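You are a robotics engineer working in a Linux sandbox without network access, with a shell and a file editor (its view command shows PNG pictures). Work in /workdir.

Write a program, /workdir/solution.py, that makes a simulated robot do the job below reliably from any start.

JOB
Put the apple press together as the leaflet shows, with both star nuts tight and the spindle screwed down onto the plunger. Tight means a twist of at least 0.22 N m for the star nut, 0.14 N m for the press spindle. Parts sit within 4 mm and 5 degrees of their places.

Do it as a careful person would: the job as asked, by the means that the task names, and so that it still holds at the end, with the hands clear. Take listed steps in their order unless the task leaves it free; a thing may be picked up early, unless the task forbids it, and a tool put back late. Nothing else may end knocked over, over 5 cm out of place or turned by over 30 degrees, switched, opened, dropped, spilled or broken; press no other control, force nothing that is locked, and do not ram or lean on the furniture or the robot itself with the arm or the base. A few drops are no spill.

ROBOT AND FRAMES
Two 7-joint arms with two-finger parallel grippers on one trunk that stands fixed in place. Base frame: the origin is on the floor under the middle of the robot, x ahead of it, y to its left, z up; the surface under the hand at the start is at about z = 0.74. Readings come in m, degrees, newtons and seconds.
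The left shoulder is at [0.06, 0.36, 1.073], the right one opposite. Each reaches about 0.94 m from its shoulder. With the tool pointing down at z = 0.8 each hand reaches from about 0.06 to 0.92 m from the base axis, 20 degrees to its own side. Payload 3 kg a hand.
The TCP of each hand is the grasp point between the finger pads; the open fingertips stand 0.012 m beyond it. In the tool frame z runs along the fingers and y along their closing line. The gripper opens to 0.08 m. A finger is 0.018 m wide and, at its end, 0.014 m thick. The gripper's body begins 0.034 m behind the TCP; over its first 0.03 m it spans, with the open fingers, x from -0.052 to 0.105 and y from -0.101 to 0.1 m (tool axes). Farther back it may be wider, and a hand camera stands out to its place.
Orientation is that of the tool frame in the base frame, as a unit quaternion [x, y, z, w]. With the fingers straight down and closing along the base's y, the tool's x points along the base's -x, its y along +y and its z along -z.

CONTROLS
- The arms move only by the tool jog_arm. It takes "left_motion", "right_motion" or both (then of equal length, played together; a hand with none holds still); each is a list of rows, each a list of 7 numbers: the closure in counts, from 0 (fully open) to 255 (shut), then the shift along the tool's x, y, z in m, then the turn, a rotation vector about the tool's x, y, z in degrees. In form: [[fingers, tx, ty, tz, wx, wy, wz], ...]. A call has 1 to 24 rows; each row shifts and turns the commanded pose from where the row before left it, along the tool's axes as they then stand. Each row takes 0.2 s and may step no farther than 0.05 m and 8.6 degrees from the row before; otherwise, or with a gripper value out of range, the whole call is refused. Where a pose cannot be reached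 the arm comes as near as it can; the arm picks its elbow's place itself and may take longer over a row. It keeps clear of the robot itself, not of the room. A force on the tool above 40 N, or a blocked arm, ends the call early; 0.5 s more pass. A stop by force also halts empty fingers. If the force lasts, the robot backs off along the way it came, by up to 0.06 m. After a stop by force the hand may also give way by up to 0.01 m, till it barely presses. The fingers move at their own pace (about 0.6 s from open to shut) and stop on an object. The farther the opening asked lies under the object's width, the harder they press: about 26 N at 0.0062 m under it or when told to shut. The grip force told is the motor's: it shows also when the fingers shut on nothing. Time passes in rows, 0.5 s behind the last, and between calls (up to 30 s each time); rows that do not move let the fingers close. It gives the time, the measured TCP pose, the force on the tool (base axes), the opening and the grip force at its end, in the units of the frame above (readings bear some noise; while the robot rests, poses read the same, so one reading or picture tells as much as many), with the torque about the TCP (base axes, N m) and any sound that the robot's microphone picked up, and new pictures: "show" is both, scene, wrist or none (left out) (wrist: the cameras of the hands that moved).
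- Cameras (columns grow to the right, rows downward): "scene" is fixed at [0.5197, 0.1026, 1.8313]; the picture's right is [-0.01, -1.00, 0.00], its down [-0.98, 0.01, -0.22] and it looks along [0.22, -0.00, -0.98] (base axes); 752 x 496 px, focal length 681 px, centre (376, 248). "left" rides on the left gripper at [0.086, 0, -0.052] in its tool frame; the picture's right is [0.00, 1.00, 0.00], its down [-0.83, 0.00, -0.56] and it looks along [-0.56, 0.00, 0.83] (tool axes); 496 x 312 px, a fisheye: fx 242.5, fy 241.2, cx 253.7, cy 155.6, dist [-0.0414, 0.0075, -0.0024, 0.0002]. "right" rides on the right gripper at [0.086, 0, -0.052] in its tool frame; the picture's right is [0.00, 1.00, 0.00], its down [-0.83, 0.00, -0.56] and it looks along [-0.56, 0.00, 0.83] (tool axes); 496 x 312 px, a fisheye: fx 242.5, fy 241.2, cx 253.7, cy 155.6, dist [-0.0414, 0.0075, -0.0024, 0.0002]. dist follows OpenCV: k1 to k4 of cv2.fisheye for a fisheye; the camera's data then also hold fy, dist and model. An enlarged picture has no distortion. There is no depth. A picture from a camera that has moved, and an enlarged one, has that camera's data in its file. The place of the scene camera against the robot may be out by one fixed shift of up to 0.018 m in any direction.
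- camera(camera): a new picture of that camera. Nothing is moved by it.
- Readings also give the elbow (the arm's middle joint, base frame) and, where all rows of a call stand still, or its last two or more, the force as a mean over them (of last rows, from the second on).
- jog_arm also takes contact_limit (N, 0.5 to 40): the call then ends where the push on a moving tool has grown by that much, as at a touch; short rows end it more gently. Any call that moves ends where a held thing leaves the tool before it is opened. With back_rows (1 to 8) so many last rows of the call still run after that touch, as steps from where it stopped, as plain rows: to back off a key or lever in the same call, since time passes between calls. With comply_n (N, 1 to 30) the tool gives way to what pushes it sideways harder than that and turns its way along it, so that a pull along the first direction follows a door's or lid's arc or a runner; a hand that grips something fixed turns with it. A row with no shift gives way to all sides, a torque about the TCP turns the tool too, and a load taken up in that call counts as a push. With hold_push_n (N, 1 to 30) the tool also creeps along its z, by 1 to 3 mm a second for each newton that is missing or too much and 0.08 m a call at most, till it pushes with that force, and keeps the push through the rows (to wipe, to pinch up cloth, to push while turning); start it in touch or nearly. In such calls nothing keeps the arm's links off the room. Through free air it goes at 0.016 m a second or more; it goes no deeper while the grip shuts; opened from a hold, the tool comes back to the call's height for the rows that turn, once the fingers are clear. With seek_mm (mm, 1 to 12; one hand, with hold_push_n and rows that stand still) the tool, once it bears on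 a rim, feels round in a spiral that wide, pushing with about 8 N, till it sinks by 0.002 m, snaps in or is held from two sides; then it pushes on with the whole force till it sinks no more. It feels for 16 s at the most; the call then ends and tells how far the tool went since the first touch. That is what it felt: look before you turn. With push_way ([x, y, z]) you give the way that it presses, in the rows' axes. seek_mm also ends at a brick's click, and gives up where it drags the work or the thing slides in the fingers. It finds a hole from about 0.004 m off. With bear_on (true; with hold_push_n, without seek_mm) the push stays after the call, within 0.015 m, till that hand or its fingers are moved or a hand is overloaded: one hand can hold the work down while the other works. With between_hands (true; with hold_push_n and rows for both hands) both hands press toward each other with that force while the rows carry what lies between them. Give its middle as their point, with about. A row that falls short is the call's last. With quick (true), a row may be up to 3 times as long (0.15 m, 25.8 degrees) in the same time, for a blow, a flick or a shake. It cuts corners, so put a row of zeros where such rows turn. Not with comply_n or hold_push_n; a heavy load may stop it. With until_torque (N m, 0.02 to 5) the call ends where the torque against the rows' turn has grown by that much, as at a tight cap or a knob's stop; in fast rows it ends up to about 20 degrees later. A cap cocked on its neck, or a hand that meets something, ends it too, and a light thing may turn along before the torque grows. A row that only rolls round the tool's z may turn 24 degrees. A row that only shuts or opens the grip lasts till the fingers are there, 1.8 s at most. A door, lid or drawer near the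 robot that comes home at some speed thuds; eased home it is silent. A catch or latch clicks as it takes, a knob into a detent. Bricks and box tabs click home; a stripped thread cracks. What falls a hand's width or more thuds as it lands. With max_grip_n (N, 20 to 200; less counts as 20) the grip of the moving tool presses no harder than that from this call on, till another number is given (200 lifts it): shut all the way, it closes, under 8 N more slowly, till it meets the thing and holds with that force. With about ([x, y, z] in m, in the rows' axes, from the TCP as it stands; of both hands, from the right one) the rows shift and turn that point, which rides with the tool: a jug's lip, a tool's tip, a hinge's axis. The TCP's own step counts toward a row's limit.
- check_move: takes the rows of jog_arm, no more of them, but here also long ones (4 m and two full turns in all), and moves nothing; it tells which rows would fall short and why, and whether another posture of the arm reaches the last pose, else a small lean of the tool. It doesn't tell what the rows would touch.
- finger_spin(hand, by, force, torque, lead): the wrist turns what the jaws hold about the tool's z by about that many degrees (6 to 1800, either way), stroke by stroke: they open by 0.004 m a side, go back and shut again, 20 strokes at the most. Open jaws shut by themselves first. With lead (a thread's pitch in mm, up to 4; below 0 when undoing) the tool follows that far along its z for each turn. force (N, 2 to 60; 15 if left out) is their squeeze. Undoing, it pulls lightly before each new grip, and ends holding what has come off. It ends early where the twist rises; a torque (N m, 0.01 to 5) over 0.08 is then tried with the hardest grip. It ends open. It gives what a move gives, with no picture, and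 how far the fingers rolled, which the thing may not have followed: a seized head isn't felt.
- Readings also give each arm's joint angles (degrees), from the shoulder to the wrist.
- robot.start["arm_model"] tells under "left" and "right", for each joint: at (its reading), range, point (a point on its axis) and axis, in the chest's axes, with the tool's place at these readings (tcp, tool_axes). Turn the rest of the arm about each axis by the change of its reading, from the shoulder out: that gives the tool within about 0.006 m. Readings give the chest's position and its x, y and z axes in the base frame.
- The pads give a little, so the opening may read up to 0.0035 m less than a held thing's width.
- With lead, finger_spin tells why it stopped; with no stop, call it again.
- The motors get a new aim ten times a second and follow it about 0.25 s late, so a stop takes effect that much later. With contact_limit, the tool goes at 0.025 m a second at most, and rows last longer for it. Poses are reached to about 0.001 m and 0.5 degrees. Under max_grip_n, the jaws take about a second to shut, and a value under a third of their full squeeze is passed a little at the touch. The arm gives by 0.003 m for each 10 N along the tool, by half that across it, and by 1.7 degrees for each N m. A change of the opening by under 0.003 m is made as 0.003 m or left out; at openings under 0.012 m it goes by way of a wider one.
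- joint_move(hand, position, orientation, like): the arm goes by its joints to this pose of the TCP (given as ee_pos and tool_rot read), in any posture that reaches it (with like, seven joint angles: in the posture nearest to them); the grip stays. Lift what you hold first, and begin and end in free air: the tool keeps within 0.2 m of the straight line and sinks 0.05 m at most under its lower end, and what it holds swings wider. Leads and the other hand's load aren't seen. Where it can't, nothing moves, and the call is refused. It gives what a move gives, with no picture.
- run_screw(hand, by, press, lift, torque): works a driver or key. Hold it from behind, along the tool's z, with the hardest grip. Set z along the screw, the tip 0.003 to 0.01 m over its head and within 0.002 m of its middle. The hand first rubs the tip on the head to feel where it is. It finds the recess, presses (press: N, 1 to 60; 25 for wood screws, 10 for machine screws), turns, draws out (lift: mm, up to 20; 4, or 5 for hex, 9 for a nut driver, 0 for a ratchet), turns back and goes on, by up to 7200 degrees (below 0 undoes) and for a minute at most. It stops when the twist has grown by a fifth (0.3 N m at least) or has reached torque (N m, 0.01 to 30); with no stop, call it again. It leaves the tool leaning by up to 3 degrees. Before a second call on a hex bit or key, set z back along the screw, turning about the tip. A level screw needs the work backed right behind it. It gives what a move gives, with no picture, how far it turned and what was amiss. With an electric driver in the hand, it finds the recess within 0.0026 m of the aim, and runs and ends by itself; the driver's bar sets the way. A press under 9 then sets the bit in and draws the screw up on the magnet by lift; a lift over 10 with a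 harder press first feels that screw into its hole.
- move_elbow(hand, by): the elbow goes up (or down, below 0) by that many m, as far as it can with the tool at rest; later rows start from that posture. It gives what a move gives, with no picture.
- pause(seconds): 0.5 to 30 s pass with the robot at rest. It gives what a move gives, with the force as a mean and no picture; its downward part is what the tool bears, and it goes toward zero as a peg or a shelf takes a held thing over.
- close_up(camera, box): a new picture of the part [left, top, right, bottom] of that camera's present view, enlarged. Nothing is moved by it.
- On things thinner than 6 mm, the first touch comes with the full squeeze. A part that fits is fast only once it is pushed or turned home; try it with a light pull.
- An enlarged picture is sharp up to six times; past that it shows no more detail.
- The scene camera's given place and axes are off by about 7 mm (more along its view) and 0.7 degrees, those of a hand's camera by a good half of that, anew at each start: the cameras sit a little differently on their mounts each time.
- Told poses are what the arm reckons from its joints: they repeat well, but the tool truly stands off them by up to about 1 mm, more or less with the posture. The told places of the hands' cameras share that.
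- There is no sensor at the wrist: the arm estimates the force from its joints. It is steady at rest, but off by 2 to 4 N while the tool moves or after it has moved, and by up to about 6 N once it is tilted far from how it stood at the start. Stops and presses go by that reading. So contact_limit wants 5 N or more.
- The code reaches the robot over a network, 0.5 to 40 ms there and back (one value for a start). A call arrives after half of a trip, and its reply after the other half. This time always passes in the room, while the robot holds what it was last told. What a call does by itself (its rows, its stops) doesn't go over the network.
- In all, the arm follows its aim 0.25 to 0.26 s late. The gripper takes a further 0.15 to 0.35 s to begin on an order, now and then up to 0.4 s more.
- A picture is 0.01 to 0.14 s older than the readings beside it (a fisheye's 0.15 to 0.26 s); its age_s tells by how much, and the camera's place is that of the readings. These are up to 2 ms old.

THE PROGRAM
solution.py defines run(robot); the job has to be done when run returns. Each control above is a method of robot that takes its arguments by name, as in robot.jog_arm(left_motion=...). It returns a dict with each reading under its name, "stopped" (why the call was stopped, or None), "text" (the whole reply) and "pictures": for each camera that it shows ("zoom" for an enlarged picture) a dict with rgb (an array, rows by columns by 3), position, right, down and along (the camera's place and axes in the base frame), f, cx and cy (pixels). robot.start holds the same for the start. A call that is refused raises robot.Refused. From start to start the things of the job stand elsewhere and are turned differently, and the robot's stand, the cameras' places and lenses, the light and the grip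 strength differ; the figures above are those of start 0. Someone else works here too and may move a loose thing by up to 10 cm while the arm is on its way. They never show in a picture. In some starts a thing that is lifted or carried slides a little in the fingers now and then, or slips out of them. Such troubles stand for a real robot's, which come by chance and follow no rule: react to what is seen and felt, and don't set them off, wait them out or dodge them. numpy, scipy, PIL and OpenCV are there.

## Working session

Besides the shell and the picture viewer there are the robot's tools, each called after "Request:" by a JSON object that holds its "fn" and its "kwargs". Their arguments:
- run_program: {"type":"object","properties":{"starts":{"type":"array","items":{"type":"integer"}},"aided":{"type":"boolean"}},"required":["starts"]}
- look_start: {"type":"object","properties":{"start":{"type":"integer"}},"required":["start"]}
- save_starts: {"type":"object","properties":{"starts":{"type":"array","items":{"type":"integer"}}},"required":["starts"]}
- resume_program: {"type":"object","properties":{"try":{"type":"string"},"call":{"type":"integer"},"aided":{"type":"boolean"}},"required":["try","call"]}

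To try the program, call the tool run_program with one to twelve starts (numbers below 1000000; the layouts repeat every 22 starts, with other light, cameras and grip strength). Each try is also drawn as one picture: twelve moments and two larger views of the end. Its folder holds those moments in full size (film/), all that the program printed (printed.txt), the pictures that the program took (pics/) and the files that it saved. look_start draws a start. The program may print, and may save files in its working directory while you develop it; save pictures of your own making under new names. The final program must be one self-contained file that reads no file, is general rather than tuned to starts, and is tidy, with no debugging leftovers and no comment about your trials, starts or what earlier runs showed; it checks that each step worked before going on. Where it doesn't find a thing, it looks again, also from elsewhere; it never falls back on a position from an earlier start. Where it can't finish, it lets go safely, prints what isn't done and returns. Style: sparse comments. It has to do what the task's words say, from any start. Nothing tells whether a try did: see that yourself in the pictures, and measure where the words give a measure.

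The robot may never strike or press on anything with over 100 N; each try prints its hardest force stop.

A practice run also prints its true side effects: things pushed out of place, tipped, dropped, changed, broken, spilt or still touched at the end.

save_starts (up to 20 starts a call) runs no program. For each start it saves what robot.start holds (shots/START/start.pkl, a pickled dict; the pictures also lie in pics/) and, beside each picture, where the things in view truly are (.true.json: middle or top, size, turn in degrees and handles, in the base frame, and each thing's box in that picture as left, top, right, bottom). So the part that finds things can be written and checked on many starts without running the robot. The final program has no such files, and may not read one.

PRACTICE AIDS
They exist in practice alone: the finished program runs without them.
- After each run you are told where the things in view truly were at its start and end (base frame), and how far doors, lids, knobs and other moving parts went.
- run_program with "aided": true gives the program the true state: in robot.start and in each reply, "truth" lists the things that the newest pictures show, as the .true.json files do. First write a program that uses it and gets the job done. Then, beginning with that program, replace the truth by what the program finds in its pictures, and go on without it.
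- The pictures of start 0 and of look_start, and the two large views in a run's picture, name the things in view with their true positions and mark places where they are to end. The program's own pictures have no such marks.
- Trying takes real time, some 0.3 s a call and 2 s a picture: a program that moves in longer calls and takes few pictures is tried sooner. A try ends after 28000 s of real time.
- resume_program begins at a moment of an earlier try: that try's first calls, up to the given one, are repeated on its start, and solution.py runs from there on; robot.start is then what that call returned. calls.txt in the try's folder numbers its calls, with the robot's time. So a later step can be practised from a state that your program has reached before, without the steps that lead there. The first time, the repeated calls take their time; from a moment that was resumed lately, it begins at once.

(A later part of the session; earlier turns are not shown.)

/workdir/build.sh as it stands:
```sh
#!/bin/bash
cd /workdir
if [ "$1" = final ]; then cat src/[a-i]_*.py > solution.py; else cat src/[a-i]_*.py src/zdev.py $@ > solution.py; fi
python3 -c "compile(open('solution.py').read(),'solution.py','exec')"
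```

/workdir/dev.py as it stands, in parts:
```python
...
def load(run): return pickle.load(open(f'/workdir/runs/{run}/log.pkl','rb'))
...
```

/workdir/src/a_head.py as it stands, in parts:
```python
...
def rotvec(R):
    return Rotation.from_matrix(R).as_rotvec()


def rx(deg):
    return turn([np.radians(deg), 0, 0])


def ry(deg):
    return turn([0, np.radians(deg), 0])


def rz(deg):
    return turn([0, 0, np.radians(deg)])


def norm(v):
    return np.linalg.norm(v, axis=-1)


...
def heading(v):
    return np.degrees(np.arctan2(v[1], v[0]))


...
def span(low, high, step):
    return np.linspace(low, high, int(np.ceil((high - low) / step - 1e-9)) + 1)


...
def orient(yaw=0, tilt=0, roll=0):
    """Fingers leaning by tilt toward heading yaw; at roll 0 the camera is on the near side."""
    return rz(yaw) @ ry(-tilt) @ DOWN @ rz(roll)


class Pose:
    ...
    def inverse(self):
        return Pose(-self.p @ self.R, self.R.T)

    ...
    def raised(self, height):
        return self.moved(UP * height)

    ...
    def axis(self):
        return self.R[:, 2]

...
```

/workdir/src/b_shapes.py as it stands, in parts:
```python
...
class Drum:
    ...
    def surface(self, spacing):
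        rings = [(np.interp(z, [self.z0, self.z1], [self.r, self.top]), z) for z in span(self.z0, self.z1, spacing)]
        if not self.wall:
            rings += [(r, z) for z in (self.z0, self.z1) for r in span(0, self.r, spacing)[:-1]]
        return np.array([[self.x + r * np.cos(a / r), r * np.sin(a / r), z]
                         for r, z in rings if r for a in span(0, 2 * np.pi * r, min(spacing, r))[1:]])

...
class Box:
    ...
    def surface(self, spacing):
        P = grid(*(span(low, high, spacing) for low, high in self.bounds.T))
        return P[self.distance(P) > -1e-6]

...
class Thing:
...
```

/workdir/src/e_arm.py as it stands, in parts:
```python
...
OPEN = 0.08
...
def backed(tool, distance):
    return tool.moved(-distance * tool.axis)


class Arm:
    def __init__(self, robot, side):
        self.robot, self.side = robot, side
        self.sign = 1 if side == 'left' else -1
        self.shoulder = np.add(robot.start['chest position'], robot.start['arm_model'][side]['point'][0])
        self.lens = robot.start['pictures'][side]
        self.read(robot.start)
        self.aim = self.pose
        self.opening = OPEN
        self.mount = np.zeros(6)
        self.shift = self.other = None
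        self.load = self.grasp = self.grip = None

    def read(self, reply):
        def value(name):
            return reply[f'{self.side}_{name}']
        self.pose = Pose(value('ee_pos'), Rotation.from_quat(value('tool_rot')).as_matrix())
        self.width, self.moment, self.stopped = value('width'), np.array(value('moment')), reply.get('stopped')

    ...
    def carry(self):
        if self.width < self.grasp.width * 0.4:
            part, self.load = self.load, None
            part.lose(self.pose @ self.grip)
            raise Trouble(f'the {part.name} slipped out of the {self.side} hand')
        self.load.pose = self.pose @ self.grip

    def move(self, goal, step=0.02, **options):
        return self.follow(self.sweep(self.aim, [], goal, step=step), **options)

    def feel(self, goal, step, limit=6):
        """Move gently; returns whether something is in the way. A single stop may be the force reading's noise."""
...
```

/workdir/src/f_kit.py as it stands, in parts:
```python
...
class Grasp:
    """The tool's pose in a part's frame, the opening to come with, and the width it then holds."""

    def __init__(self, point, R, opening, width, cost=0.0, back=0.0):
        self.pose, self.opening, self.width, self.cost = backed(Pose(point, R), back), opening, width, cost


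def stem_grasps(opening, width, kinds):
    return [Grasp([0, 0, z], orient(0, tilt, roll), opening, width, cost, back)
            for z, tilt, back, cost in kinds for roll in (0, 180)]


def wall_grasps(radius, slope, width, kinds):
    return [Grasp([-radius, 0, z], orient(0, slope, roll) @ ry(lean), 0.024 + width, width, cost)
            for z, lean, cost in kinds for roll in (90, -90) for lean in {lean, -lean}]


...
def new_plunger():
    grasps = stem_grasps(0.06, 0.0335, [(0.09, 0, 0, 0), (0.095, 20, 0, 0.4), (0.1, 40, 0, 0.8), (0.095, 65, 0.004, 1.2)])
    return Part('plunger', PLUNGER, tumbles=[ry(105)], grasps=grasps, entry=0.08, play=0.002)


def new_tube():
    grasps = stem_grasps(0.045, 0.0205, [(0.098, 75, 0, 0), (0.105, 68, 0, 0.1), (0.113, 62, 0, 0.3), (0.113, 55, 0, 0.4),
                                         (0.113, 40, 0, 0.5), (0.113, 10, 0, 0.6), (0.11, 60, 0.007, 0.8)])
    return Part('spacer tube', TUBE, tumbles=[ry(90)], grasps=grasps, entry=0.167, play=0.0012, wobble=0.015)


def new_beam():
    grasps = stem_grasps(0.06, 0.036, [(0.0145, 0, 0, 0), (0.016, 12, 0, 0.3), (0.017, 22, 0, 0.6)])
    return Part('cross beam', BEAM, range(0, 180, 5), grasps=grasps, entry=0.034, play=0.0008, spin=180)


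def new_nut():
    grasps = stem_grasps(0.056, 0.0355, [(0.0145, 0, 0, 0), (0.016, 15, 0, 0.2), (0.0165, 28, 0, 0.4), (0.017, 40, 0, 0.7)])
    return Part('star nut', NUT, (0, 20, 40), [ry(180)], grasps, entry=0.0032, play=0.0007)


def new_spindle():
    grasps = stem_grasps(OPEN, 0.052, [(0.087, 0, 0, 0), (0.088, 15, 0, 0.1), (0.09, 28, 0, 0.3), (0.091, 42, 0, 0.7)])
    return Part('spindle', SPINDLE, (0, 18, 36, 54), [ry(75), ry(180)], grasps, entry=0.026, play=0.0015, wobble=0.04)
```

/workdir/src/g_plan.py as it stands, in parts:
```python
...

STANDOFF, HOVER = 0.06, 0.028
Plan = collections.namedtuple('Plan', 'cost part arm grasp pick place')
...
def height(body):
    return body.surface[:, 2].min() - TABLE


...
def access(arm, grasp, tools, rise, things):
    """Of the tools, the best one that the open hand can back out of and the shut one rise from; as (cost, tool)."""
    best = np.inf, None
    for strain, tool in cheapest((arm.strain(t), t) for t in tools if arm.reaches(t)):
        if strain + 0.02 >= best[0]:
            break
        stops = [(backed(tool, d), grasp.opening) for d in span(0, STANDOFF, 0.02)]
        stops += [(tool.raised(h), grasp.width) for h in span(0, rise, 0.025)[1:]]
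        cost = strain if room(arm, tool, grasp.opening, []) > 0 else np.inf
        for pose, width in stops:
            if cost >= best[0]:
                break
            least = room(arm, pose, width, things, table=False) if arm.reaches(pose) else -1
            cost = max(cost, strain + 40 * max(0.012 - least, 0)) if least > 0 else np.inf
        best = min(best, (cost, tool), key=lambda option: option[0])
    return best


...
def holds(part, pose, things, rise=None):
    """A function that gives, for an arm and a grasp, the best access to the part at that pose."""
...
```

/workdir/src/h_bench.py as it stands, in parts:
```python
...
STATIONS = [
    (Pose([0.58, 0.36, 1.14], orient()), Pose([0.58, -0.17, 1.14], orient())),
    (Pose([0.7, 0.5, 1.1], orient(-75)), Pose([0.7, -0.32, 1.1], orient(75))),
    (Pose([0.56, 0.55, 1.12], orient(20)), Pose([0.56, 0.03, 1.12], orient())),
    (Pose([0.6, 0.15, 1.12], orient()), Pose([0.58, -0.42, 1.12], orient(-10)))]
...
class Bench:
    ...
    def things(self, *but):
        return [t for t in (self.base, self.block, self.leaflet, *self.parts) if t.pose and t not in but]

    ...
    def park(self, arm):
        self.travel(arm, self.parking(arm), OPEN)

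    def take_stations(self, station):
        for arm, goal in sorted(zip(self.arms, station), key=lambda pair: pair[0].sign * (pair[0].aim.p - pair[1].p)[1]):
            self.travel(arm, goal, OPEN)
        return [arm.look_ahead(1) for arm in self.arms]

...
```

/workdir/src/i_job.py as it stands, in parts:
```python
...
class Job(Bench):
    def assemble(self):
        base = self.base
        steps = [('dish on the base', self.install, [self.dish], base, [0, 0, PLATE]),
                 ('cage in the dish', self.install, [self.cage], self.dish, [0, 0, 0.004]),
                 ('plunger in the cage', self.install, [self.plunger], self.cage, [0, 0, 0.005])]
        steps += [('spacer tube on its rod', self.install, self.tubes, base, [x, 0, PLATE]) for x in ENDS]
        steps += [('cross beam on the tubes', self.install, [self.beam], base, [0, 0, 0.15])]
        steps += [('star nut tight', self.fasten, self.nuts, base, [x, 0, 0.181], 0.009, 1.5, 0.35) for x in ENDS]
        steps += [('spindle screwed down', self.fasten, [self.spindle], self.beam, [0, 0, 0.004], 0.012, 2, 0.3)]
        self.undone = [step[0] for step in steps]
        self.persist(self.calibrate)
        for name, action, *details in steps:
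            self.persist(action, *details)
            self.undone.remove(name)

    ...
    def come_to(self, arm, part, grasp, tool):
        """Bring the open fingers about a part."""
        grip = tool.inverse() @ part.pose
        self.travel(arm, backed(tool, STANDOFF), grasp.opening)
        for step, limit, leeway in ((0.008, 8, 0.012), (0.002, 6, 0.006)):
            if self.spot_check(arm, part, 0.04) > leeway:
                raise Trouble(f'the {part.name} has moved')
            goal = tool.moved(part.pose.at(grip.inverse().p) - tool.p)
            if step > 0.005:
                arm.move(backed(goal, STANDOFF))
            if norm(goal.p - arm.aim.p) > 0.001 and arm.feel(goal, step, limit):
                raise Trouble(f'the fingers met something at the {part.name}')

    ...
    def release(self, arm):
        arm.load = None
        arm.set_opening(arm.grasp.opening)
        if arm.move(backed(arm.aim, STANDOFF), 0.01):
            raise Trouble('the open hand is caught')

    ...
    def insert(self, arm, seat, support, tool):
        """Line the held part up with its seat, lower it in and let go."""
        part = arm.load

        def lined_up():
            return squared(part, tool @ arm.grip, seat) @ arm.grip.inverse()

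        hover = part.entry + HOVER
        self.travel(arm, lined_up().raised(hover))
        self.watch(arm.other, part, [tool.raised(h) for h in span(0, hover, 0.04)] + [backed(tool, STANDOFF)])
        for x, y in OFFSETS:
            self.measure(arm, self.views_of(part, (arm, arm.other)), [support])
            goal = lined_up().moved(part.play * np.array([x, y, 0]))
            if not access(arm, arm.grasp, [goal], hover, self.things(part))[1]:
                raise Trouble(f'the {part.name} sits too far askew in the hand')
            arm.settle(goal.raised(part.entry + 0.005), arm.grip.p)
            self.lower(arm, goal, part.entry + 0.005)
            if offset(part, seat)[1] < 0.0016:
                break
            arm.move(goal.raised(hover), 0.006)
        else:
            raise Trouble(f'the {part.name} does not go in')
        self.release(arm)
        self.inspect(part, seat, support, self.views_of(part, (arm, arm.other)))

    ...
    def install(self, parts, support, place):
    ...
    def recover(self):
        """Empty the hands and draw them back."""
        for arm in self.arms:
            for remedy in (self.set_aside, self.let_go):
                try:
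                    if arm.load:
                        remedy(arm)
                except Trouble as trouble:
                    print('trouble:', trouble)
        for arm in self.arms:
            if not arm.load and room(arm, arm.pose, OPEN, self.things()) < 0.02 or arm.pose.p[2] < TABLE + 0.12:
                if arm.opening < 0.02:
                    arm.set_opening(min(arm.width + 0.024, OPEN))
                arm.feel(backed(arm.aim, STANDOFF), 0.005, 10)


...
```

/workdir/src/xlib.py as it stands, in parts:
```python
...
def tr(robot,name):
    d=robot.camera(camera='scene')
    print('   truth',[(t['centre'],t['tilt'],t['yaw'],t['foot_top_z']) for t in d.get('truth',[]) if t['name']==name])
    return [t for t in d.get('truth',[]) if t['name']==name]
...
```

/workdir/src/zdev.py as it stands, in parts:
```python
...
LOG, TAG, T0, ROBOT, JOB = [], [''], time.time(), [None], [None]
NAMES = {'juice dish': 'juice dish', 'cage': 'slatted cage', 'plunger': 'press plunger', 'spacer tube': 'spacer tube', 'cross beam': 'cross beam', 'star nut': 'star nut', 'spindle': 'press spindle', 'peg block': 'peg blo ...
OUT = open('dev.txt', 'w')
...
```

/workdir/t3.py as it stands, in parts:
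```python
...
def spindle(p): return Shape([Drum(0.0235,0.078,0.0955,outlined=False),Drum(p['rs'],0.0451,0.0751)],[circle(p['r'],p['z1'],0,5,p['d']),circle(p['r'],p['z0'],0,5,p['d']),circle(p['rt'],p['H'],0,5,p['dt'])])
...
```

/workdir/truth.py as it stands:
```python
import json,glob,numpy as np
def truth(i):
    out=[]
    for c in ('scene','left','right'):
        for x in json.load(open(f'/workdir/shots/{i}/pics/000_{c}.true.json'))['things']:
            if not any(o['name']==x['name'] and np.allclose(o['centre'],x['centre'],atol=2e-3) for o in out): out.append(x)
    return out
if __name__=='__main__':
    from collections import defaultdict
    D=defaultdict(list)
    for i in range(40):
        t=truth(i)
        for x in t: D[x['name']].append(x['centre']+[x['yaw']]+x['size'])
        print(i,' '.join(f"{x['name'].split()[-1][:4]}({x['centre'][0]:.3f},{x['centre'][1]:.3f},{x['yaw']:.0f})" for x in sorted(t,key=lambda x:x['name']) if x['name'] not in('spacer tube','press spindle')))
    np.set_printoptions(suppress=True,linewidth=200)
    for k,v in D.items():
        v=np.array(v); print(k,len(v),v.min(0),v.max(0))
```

```bash
cd /workdir && cat > mock.py <<'E'
import glob,pickle,sys,time
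for f in sorted(glob.glob('/workdir/src/[a-i]_*.py')): exec(compile(open(f).read(),f,'exec'))
from truth import truth
def mm(v): return ','.join('%.0f' % (x * 1000) for x in np.atleast_1d(v))
def desc(t): return f'lean{np.degrees(np.arccos(-t.axis[2])):.0f}@{heading(t.axis):.0f} cam{t.yaw:.0f}'
class Robot:
    class Refused(Exception): pass
    def __init__(s,i): s.start=pickle.load(open(f'/workdir/shots/{i}/start.pkl','rb'))
PATH=[]
def follow(self,poses,**o):
    for a,b in zip([self.aim]+poses,poses):
        s=a.inverse()@b; assert norm(s.p)<0.05 and np.degrees(norm(rotvec(s.R)))<8.6,(norm(s.p),np.degrees(norm(rotvec(s.R))))
    if poses: self.pose=self.aim=poses[-1]
    self.width=self.opening if self.opening else self.grasp.width if self.load else WANT[0]
    if self.load: self.carry(); PATH.append([height(Thing(self.load.shape,p@self.grip)) for p in poses])
    return False
Arm.follow=follow; Arm.can_follow=lambda s,p: True; Arm.rest=lambda s,*a: None; Arm.look=lambda s,*a: None
WANT=[0]
class Mock(Job):
    verbose=False
    def calibrate(s): pass
    def survey(s,needed): s.take_stations(STATIONS[0])
    def spot_check(s,*a): return 0
    def measure(s,*a): return 0
    def pick(s,plan): WANT[0]=plan.grasp.width; super().pick(plan)
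    def lower(s,arm,goal,start): arm.move(goal)
    def inspect(s,part,seat,*a): part.seat=seat
    def choose(s,parts,seat):
        t=time.time(); r=super().choose(parts,seat); p=r[0]
        s.notes.append(f'{p.part.name[-5:]}:{p.arm.side[0]}{p.part.grasps.index(p.grasp)} {p.cost:.1f}'+('' if r[1] is seat else ' RELAY'+mm(r[1].p[:2])))
        if s.verbose: print(s.notes[-1],'pick',desc(p.pick),'place',desc(p.place),'%.1fs'%(time.time()-t))
        return r
    def watch(s,arm,*a):
        t=time.time(); super().watch(arm,*a)
        if s.verbose: print('    watch',arm.side,mm(arm.pose.p),desc(arm.pose),'%.1fs'%(time.time()-t))
    def travel(s,arm,goal,*a):
        t=time.time(); super().travel(arm,goal,*a)
        if s.verbose and (arm.load or time.time()-t>1): print('    travel',arm.side,'%.1fs'%(time.time()-t),arm.load and mm(PATH[-1][::3]))
    def fasten(s,parts,support,place,travel,*a):
        part=s.install(parts,support,place); g=part.grasps[0]; src=holds(part,part.pose,s.things(part),0)
        (c,tool),arm=min(((src(arm,g),arm) for arm in s.arms),key=lambda i:i[0][0]); assert tool
        s.park(arm.other); s.come_to(arm,part,g,tool); arm.move(backed(tool,STANDOFF)); part.pose=part.pose.raised(-travel)
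    def persist(s,action,*d): action(*d)
def setup(i):
    j=Mock(Robot(i)); j.notes=[]; T=truth(i)
    def get(n): return [Pose([*t['centre'][:2],t['foot_top_z'][0]],rz(t['yaw'])) for t in T if t['name']==n]
    j.base.pose=Pose([0.77,0.11,0.74],rz(-90)); j.leaflet.pose=Pose([1.005,0.35,0.873],rz(-84)@rx(60))
    for p,n in ((j.dish,'juice dish'),(j.cage,'slatted cage'),(j.plunger,'press plunger'),(j.beam,'cross beam'),(j.spindle,'press spindle')): p.pose=get(n)[0]
    for p,q in zip(j.tubes+j.nuts,get('spacer tube')+get('star nut')): p.pose=q
    j.block.pose=Pose([*(j.spindle.pose.p-0.075*j.spindle.pose.R[:,0])[:2],0.74],j.spindle.pose.R)
    c=np.vstack([t.surface[:,:2] for t in j.things(j.leaflet)]); j.area=(c.min(0),c.max(0))
    return j
if __name__=='__main__':
    for i in map(int,sys.argv[1:]):
        j=setup(i); j.verbose=len(sys.argv)==2; t=time.time()
        try: j.assemble()
        except Trouble as e: j.notes.append('TROUBLE '+str(e))
        print(i,'%.0fs'%(time.time()-t),' | '.join(j.notes),flush=True)
E
OMP_NUM_THREADS=1 timeout 550 python3 mock.py 0
```

```text
 dish:l0 0.1 pick lean20@-4 cam86 place lean20@0 cam90 0.2s
    travel left 0.2s 44,59,59,59,59,59,59,59
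    watch right 776,18,955 lean12@93 cam-87 0.4s
cage:l0 0.0 pick lean0@0 cam135 place lean0@-149 cam120 0.1s
    travel left 0.5s 49,88,88,88,88,88,88,88,88,88,88,88,88,71
    watch right 779,-43,917 lean42@93 cam-87 0.5s
unger:l0 0.4 pick lean0@0 cam134 place lean0@0 cam120 0.4s
    travel left 0.3s 54,127,200,225,225,225,225,202,134
    watch right 679,-14,1012 lean42@53 cam-127 0.5s
 tube:r8 1.2 RELAY648,21 pick lean40@-24 cam156 place lean40@30 cam-150 1.7s
    travel right 0.1s 95,90,83,77,70,64,59
 tube:l2 0.4 pick lean68@-30 cam150 place lean68@-15 cam165 1.1s
    travel left 0.1s 30,60,106,151,197,212
    watch right 745,85,1134 lean28@79 cam-101 0.2s
 tube:r2 0.4 pick lean68@6 cam-174 place lean68@30 cam-150 0.5s
    travel right 0.1s 118,187,210,210,211,212,212
    watch left 733,92,1166 lean12@-66 cam114 0.9s
 beam:l0 0.1 pick lean0@0 cam78 place lean0@0 cam90 0.1s
    travel left 1.8s 52,120,187,232,232,232,232,232,232
    watch right 585,-12,1065 lean42@33 cam-147 0.4s
r nut:l2 0.8 pick lean15@-5 cam175 place lean15@-15 cam165 0.7s
    travel left 0.4s 30,30,30,30,30,30,30,30,98,167,212,212,212
    watch right 597,73,1061 lean42@39 cam-141 0.2s
r nut:r2 0.2 pick lean15@19 cam-161 place lean15@30 cam-150 0.3s
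    travel right 0.1s 30,60,106,151,197,212
    watch left 762,137,1079 lean28@-86 cam94 0.4sTraceback (most recent call last):
  File "/workdir/mock.py", line 56, in <module>
    try: j.assemble()
         ~~~~~~~~~~^^
  File "/workdir/src/i_job.py", line 37, in assemble
    self.persist(action, *details)
    ~~~~~~~~~~~~^^^^^^^^^^^^^^^^^^
  File "/workdir/mock.py", line 43, in persist
    def persist(s,action,*d): action(*d)
                              ~~~~~~^^^^
  File "/workdir/mock.py", line 41, in fasten
    (c,tool),arm=min(((src(arm,g),arm) for arm in s.arms),key=lambda i:i[0][0]); assert tool
                                                                                        ^^^^
AssertionError
```

```bash
cd /workdir && python3 - <<'E'
import pickle
print({tuple(pickle.load(open(f'shots/{i}/start.pkl','rb'))['chest position']) for i in range(40)})
s=open('src/f_kit.py').read()
s=s.replace('''        self.pose, self.opening, self.width, self.cost = backed(Pose(point, R), back), opening, width, cost
''','''        self.pose, self.opening, self.width, self.cost = backed(Pose(point, R), back), opening, width, cost
''')
open('src/f_kit.py','w').write(s)
s=open('src/g_plan.py').read()
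s=s.replace("STANDOFF, HOVER = 0.06, 0.028","HOVER = 0.028")
s=s.replace("span(0, STANDOFF, 0.02)","span(0, grasp.standoff, 0.02)")
open('src/g_plan.py','w').write(s)
s=open('src/f_kit.py').read()
s=s.replace('''    """The tool's pose in a part's frame, the opening to come with, and the width it then holds."""

    def __init__(self, point, R, opening, width, cost=0.0, back=0.0):
        self.pose, self.opening, self.width, self.cost = backed(Pose(point, R), back), opening, width, cost


def stem_grasps(opening, width, kinds):
    return [Grasp([0, 0, z], orient(0, tilt, roll), opening, width, cost, back)
            for z, tilt, back, cost in kinds for roll in (0, 180)]


def wall_grasps(radius, slope, width, kinds):
    return [Grasp([-radius, 0, z], orient(0, slope, roll) @ ry(lean), 0.024 + width, width, cost)
            for z, lean, cost in kinds for roll in (90, -90) for lean in {lean, -lean}]
''','''    """The tool's pose in a part's frame, the opening and distance to come from, and the width it then holds."""

    def __init__(self, pose, opening, standoff, width, cost):
        self.pose, self.opening, self.standoff, self.width, self.cost = pose, opening, standoff, width, cost


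def stem_grasps(opening, standoff, width, kinds):
    return [Grasp(backed(Pose([0, 0, z], orient(0, tilt, roll)), back), opening, standoff, width, cost)
            for z, tilt, back, cost in kinds for roll in (0, 180)]


def wall_grasps(radius, slope, width, kinds):
    return [Grasp(Pose([-radius, 0, z], orient(0, slope, roll) @ ry(lean)), 0.024 + width, 0.055, width, cost)
            for z, lean, cost in kinds for roll in (90, -90) for lean in {lean, -lean}]
''')
s=s.replace("stem_grasps(0.06, 0.0335,","stem_grasps(0.06, 0.06, 0.0335,").replace("stem_grasps(0.045, 0.0205,","stem_grasps(0.045, 0.05, 0.0205,").replace("stem_grasps(0.06, 0.036,","stem_grasps(0.06, 0.05, 0.036,").replace("stem_grasps(0.056, 0.0355,","stem_grasps(0.056, 0.035, 0.0355,").replace("stem_grasps(OPEN, 0.052,","stem_grasps(OPEN, 0.045, 0.052,")
open('src/f_kit.py','w').write(s)
s=open('src/i_job.py').read()
s=s.replace("backed(tool, STANDOFF), grasp.opening","backed(tool, grasp.standoff), grasp.opening").replace("backed(goal, STANDOFF)","backed(goal, grasp.standoff)")
s=s.replace("if arm.move(backed(arm.aim, STANDOFF), 0.01):","if arm.move(backed(arm.aim, arm.grasp.standoff), 0.01):").replace("[backed(tool, STANDOFF)])","[backed(tool, arm.grasp.standoff)])")
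s=s.replace("arm.move(backed(arm.aim, STANDOFF), 0.01)","arm.move(backed(arm.aim, grasp.standoff), 0.01)").replace("arm.feel(backed(arm.aim, STANDOFF), 0.005, 10)","arm.feel(backed(arm.aim, 0.05), 0.005, 10)")
open('src/i_job.py','w').write(s)
E
sed -i 's/backed(tool,STANDOFF)/backed(tool,g.standoff)/' mock.py
export OMP_NUM_THREADS=1; (timeout 570 python3 mock.py 0 1 2 3 4 5 6 7 8 9 10 > m1.txt 2>&1 &) ; timeout 570 python3 mock.py 11 12 13 14 15 16 17 18 19 20 21 > m2.txt 2>&1; sleep 5; cat m1.txt m2.txt
```

```text
{(0.0, 0.0001, 1.0728), (0.0, -0.0, 1.073), (0.0, 0.0001, 1.0732), (-0.0001, -0.0, 1.0729), (0.0001, 0.0001, 1.073), (0.0, 0.0002, 1.0731), (0.0002, -0.0, 1.073), (-0.0001, -0.0001, 1.073), (0.0, 0.0, 1.0729), (-0.0, 0.0001, 1.0731), (0.0001, -0.0, 1.073), (0.0, 0.0, 1.0728), (-0.0001, -0.0, 1.0732), (-0.0002, -0.0001, 1.0728), (-0.0001, -0.0002, 1.073), (-0.0001, 0.0002, 1.0729), (0.0002, 0.0001, 1.0731), (0.0001, -0.0001, 1.0729), (-0.0, 0.0001, 1.073), (0.0001, 0.0001, 1.0728), (-0.0, -0.0002, 1.073), (0.0001, 0.0, 1.0729), (0.0001, -0.0001, 1.073), (-0.0001, -0.0003, 1.0729), (-0.0002, -0.0, 1.073), (0.0, 0.0001, 1.0729), (0.0, 0.0, 1.0731), (0.0001, -0.0, 1.0728), (0.0001, 0.0001, 1.0731), (-0.0001, 0.0001, 1.0729)}
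0 17s  dish:l0 0.1 | cage:l0 0.0 | unger:l0 0.4 |  tube:r2 1.2 RELAY648,21 |  tube:l2 0.4 |  tube:r2 0.4 |  beam:l0 0.1 | r nut:l2 0.8 | r nut:r2 0.2 | indle:r4 0.3
1 14s  dish:l0 0.1 | cage:l0 0.0 | unger:l0 0.4 |  tube:r4 1.1 RELAY653,48 |  tube:l2 0.4 |  tube:r2 0.5 |  beam:l0 0.0 | r nut:l2 0.3 | r nut:r2 0.2 | indle:r4 0.3
2 15s  dish:l0 0.1 | cage:l0 0.0 | unger:l0 0.5 |  tube:r4 1.5 RELAY638,69 |  tube:l2 0.4 |  tube:r2 0.4 |  beam:l0 0.2 | r nut:l2 0.2 | r nut:r2 0.2 | indle:r4 0.3
3 14s  dish:l0 0.1 | cage:l0 0.0 | unger:l0 0.4 |  tube:l6 1.0 |  tube:r2 0.4 |  beam:l0 0.2 | r nut:l2 0.3 | r nut:r2 0.2 | indle:r4 0.4
4 12s  dish:l0 0.1 | cage:l0 0.0 | unger:l0 0.4 |  tube:l2 1.0 |  tube:r2 0.5 |  beam:l0 0.0 | r nut:l0 0.3 | TROUBLE no free way for the left hand
5 14s  dish:l0 0.1 | cage:l0 0.0 | unger:l0 0.6 |  tube:l12 2.1 |  tube:r4 0.6 |  beam:l0 0.0 | r nut:l2 0.6 | r nut:r2 0.2 | indle:r4 0.4
6 13s  dish:l0 0.1 | cage:l0 0.0 | unger:l0 0.4 |  tube:r10 1.1 RELAY628,49 |  tube:l2 0.4 |  tube:r2 0.5 |  beam:l0 0.0 | r nut:l2 0.4 | r nut:r7 1.9 | indle:r4 0.3
7 14s  dish:l0 0.1 | cage:l0 0.0 | unger:l0 0.4 |  tube:r8 1.6 RELAY634,60 |  tube:l2 0.4 |  tube:r2 0.6 |  beam:l0 0.0 | r nut:l0 0.1 | r nut:r2 0.2 | indle:r4 0.3
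8 14s  dish:l0 0.1 | cage:l0 0.0 | unger:l0 0.4 |  tube:l2 0.5 |  tube:r2 0.4 |  beam:r3 0.9 RELAY588,-59 |  beam:l0 0.0 | r nut:l2 0.4 | r nut:r2 0.2 | indle:r4 0.4
9 14s  dish:l0 0.1 | cage:l0 0.0 | unger:l0 0.4 |  tube:l12 2.1 |  tube:r2 0.7 |  beam:l0 0.0 | r nut:l1 0.1 | r nut:r2 0.2 | indle:r4 0.4
10 14s  dish:l0 0.1 | cage:l0 0.0 | unger:l0 0.4 |  tube:l2 1.4 |  tube:r2 0.4 |  beam:r0 0.3 RELAY588,-60 |  beam:l0 0.0 | r nut:l2 0.3 | r nut:r2 0.2 | indle:r4 0.4
11 15s  dish:l0 0.1 | cage:l0 0.0 | unger:l0 0.4 |  tube:l4 1.9 |  tube:r2 0.5 |  beam:l0 0.0 | r nut:l2 0.2 | r nut:r2 0.2 | indle:r4 0.4
12 15s  dish:l0 0.1 | cage:l0 0.0 | unger:l0 0.4 |  tube:l2 0.5 |  tube:r2 0.5 |  beam:l0 0.0 | r nut:l2 0.7 | r nut:r1 0.4 RELAY620,-14 | r nut:l0 0.2 | indle:r4 0.4
13 14s  dish:l0 0.1 | cage:l0 0.0 | unger:l0 0.4 |  tube:l2 0.8 |  tube:r4 0.6 |  beam:l0 0.0 | r nut:l0 0.1 | r nut:r2 0.2 | indle:r4 0.4
14 15s  dish:l0 0.1 | cage:l0 0.0 | unger:l0 0.4 |  tube:l6 1.0 |  tube:r2 0.4 |  beam:l0 0.0 | r nut:l1 0.5 | r nut:r2 0.2 | indle:r4 0.3
15 13s  dish:l0 0.1 | cage:l0 0.0 | unger:l0 0.5 |  tube:l12 1.9 |  tube:r2 0.4 |  beam:r0 0.0 RELAY618,-38 |  beam:l0 0.0 | r nut:l2 0.2 | r nut:r2 0.2 | indle:r4 0.3
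16 14s  dish:l0 0.1 | cage:l0 0.0 | unger:l0 0.4 |  tube:l2 0.8 |  tube:r2 0.5 |  beam:l0 0.0 | r nut:l2 1.0 | r nut:r2 0.6 | indle:r4 0.4
17 13s  dish:l0 0.1 | cage:l0 0.0 | unger:l0 0.6 |  tube:l2 2.0 |  tube:r4 0.6 |  beam:l0 0.0 | r nut:l2 0.3 | r nut:r2 0.2 | indle:r4 0.4
18 12s  dish:l0 0.1 | cage:l0 0.0 | unger:l0 0.4 |  tube:l6 1.1 |  tube:r2 0.4 |  beam:l0 0.0 | r nut:l2 0.3 | r nut:r2 0.2 | indle:r4 0.4
19 15s  dish:l0 0.1 | cage:l0 0.0 | unger:l0 0.5 |  tube:r8 1.6 RELAY744,-51 |  tube:l2 0.9 |  tube:r2 0.5 |  beam:l0 0.0 | r nut:l2 0.3 | r nut:r2 0.2 | indle:r4 0.3
20 12s  dish:l0 0.1 | cage:l0 0.0 | unger:l0 0.5 |  tube:l2 1.1 |  tube:r2 0.4 |  beam:l0 0.1 | r nut:l2 0.6 | r nut:r2 0.2 | indle:r4 0.4
21 14s  dish:l0 0.1 | cage:l0 0.0 | unger:l0 0.4 |  tube:l2 1.7 |  tube:r2 0.4 |  beam:l0 0.4 | r nut:l2 0.7 | r nut:r2 0.2 | indle:r4 0.4
```

```bash
cd /workdir && ./build.sh
```

```text
(no output)
```

Request:
{"fn": "run_program", "kwargs": {"starts": [2], "aided": true}}

```text
start 2: the program ran to its end; ended at 171 s after 135 calls; force stops 0; side effects: none; picture: runs/023_start2/film.png
truly, at the start (base frame, m): juice dish middle [0.678, 0.337, 0.755], turned -89.0 degrees; slatted cage middle [0.779, 0.521, 0.782], turned -69.0 degrees; press plunger middle [0.841, 0.362, 0.798], turned -70.0 degrees; spacer tube middle [0.91, -0.096, 0.851], turned -111.0 degrees; spacer tube middle [0.887, -0.156, 0.851], turned -111.0 degrees; cross beam middle [0.62, -0.11, 0.755], turned -91.0 degrees; star nut middle [0.775, -0.155, 0.751], turned -91.0 degrees; star nut middle [0.689, -0.144, 0.751], turned -56.0 degrees; press spindle middle [0.856, -0.236, 0.792], turned -111.0 degrees; peg block middle [0.883, -0.166, 0.78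], turned -111.0 degrees; apple press base middle [0.77, 0.11, 0.832], turned -90.0 degrees
truly, at the end (base frame, m): juice dish middle [0.656, 0.209, 0.767], turned -84.0 degrees; slatted cage middle [0.779, 0.521, 0.782], turned -69.0 degrees; press plunger middle [0.841, 0.362, 0.798], turned -70.0 degrees; spacer tube middle [0.91, -0.096, 0.851], turned -111.0 degrees; spacer tube middle [0.887, -0.156, 0.851], turned -111.0 degrees; cross beam middle [0.62, -0.11, 0.755], turned -91.0 degrees; star nut middle [0.775, -0.155, 0.751], turned -91.0 degrees; star nut middle [0.689, -0.144, 0.751], turned -56.0 degrees; press spindle middle [0.856, -0.236, 0.792], turned -111.0 degrees
trouble: the juice dish slipped out of the left hand
trouble: no way to bring the juice dish to its place
trouble: no way to bring the juice dish to its place
trouble: no way to bring the juice dish to its place
trouble: no way to bring the juice dish to its place
trouble: no way to bring the juice dish to its place
trouble: no way to bring the juice dish to its place
trouble: no way to bring the juice dish to its place
stopped, as too many attempts failed; not done: dish on the base, cage in the dish, plunger in the cage, spacer tube on its rod, spacer tube on its rod, cross beam on the tubes, star nut tight, star nut tight, spindle screwed down
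```

```bash
cd /workdir && cut -c1-260 runs/023_start2/dev.txt | head -50
```

```text
  34 calibrate 769.3,109.8,739.4 yaw 90.03 q0.72 L 1.7,-0.5,4.3,-8.1,-2.2,-4.1 R 7.6,3.7,-6.4,-1.9,1.8,6.8  [34s c55 v11]
  45 find_leaflet 997.9,283.7,875.9 q0.78,0.77,0.78,0.78,0.78 [6s c67 v17]
  45 refresh lock-LOST beam-LOST dish-LOST cage-LOST ndle-LOST nger-LOST  nut-LOST  nut-LOST tube-LOST tube-LOST  [0s c67 v17]
  80 find peg block (883.4,-165.9,739.4) lean0.0 q0.58,0.58,0.59,0.59,0.35,0.28 [35s c67 v17]
 110 find cross beam (620.1,-110.4,739.2) lean0.1 | true-est -0.1,0.4,0.9 tilt 0 q0.79,0.79,0.79,0.37,0.32,0.32 [30s c67 v17]
 111 find juice dish (677.4,336.8,740.2) lean0.1 | true-est 0.6,0.1,-0.2 tilt 0 q0.44,0.61,0.43,0.38,0.24,0.25 [1s c67 v17]
 113 find cage (778.7,520.3,739.7) lean0.1 | true-est 0.3,0.7,0.3 tilt 0 q0.72,0.40,0.18,0.18,0.19,0.12 [2s c67 v17]
 113 find spindle (855.0,-234.6,743.5) lean0.7 | true-est 0.7,-0.9,0.8 tilt 0 q0.62,0.61,0.61,0.33 [0s c67 v17]
 115 find plunger (841.0,361.9,739.5) lean0.1 | true-est 0.1,0.1,2.0 tilt 0 q0.64,0.34,0.39,0.39,0.22,0.64 [2s c67 v17]
 117 find star nut (774.7,-155.2,740.0) lean0.0 | true-est 0.3,0.2,0.2 tilt 0 q0.52,0.55,0.51,0.45,0.54,0.55 [1s c67 v17]
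 119 find star nut (689.0,-145.0,740.1) lean0.0 | true-est -0.0,1.0,0.2 tilt 0 q0.50,0.49,0.48,0.40,0.30,0.49,0.48 [3s c67 v17]
 120 find spacer tube (908.5,-96.4,784.1) lean0.2 | true-est 1.6,0.2,0.4 tilt 0 q0.47,0.46,0.11 [0s c67 v17]
 120 find spacer tube (885.7,-156.7,784.2) lean0.3 | true-est 1.7,0.6,0.3 tilt 0 q0.46,0.11 [0s c67 v17]
 120 survey   [85s c67 v17]
 126 choose juice dish left grasp0 cost 0.09 pick(600.9,336.9,763.2) lean20@-0 camdir90 place(692.8,109.8,779.5) lean20@-0 camdir90  [6s c69 v17]
 128 spot_check juice dish (675.8,336.4,739.6) lean0.1 | true-est 2.2,0.6,0.4 tilt 0 off 1.8 q0.72 [1s c73 v18]
 130 spot_check juice dish (677.0,336.0,738.7) lean0.1 | true-est 1.0,0.9,1.3 tilt 0 off 1.6 q0.70 [1s c77 v19]
 133 measure juice dish (675.3,336.7,769.3) lean1.3 | true-est 1.0,1.2,1.7 tilt 1 slid 2.0 shifts 0.0,0.0,0.0 q0.65 [0s c82 v20]
 133 pick w 4.6 q0.72,0.70,0.65 [7s c82 v20]
 134    call 84 jog_arm ['stopped in row 11 (left hand): the held thing left the tool; the commanded pose is now the measured one']
 134 !! travel: the juice dish slipped out of the left hand q [] call 84 view 20
 135 recover   [1s c86 v20]
 140 refresh lock beam dish-LOST cage ndle nger  nut  nut tube tube q0.72,0.61,0.65,0.55,0.52,0.46,0.46 [1s c95 v26]
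 144 find juice dish (983.3,422.4,740.1) lean0.0 | true-est -327.3,-213.4,11.9 tilt 10 q0.09,0.41,0.56,0.37,0.45,0.32,0.18 [3s c95 v26]
 144 survey   [8s c95 v26]
 144 !! choose: no way to bring the juice dish to its place q [] call 95 view 26
 144 recover   [0s c95 v26]
 147 refresh lock beam dish cage ndle nger  nut  nut tube tube q0.72,0.61,0.65,0.55,0.52,0.46,0.47 [1s c101 v32]
 147 survey   [4s c101 v32]
 148 !! choose: no way to bring the juice dish to its place q [] call 101 view 32
 148 recover   [0s c101 v32]
 151 refresh lock beam dish cage ndle nger  nut  nut tube tube q0.72,0.61,0.65,0.55,0.51,0.46,0.46 [1s c107 v38]
 151 survey   [3s c107 v38]
 151 !! choose: no way to bring the juice dish to its place q [] call 107 view 38
 151 recover   [0s c107 v38]
 154 refresh lock beam dish cage ndle nger  nut  nut tube tube q0.72,0.61,0.65,0.56,0.51,0.46,0.46 [1s c113 v44]
 154 survey   [3s c113 v44]
 154 !! choose: no way to bring the juice dish to its place q [] call 113 view 44
 154 recover   [0s c113 v44]
 157 refresh lock beam dish cage ndle nger  nut  nut tube tube q0.72,0.61,0.65,0.54,0.51,0.45,0.47 [1s c119 v50]
 157 survey   [3s c119 v50]
 157 !! choose: no way to bring the juice dish to its place q [] call 119 view 50
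 157 recover   [0s c119 v50]
 160 refresh lock beam dish cage ndle nger  nut  nut tube tube q0.73,0.61,0.65,0.55,0.51,0.46,0.46 [1s c125 v56]
 160 survey   [3s c125 v56]
 160 !! choose: no way to bring the juice dish to its place q [] call 125 view 56
 160 recover   [0s c125 v56]
 163 refresh lock beam dish cage ndle nger  nut  nut tube tube q0.72,0.60,0.64,0.55,0.50,0.45,0.46 [1s c131 v62]
 163 survey   [3s c131 v62]
 163 !! choose: no way to bring the juice dish to its place q [] call 131 view 62
```

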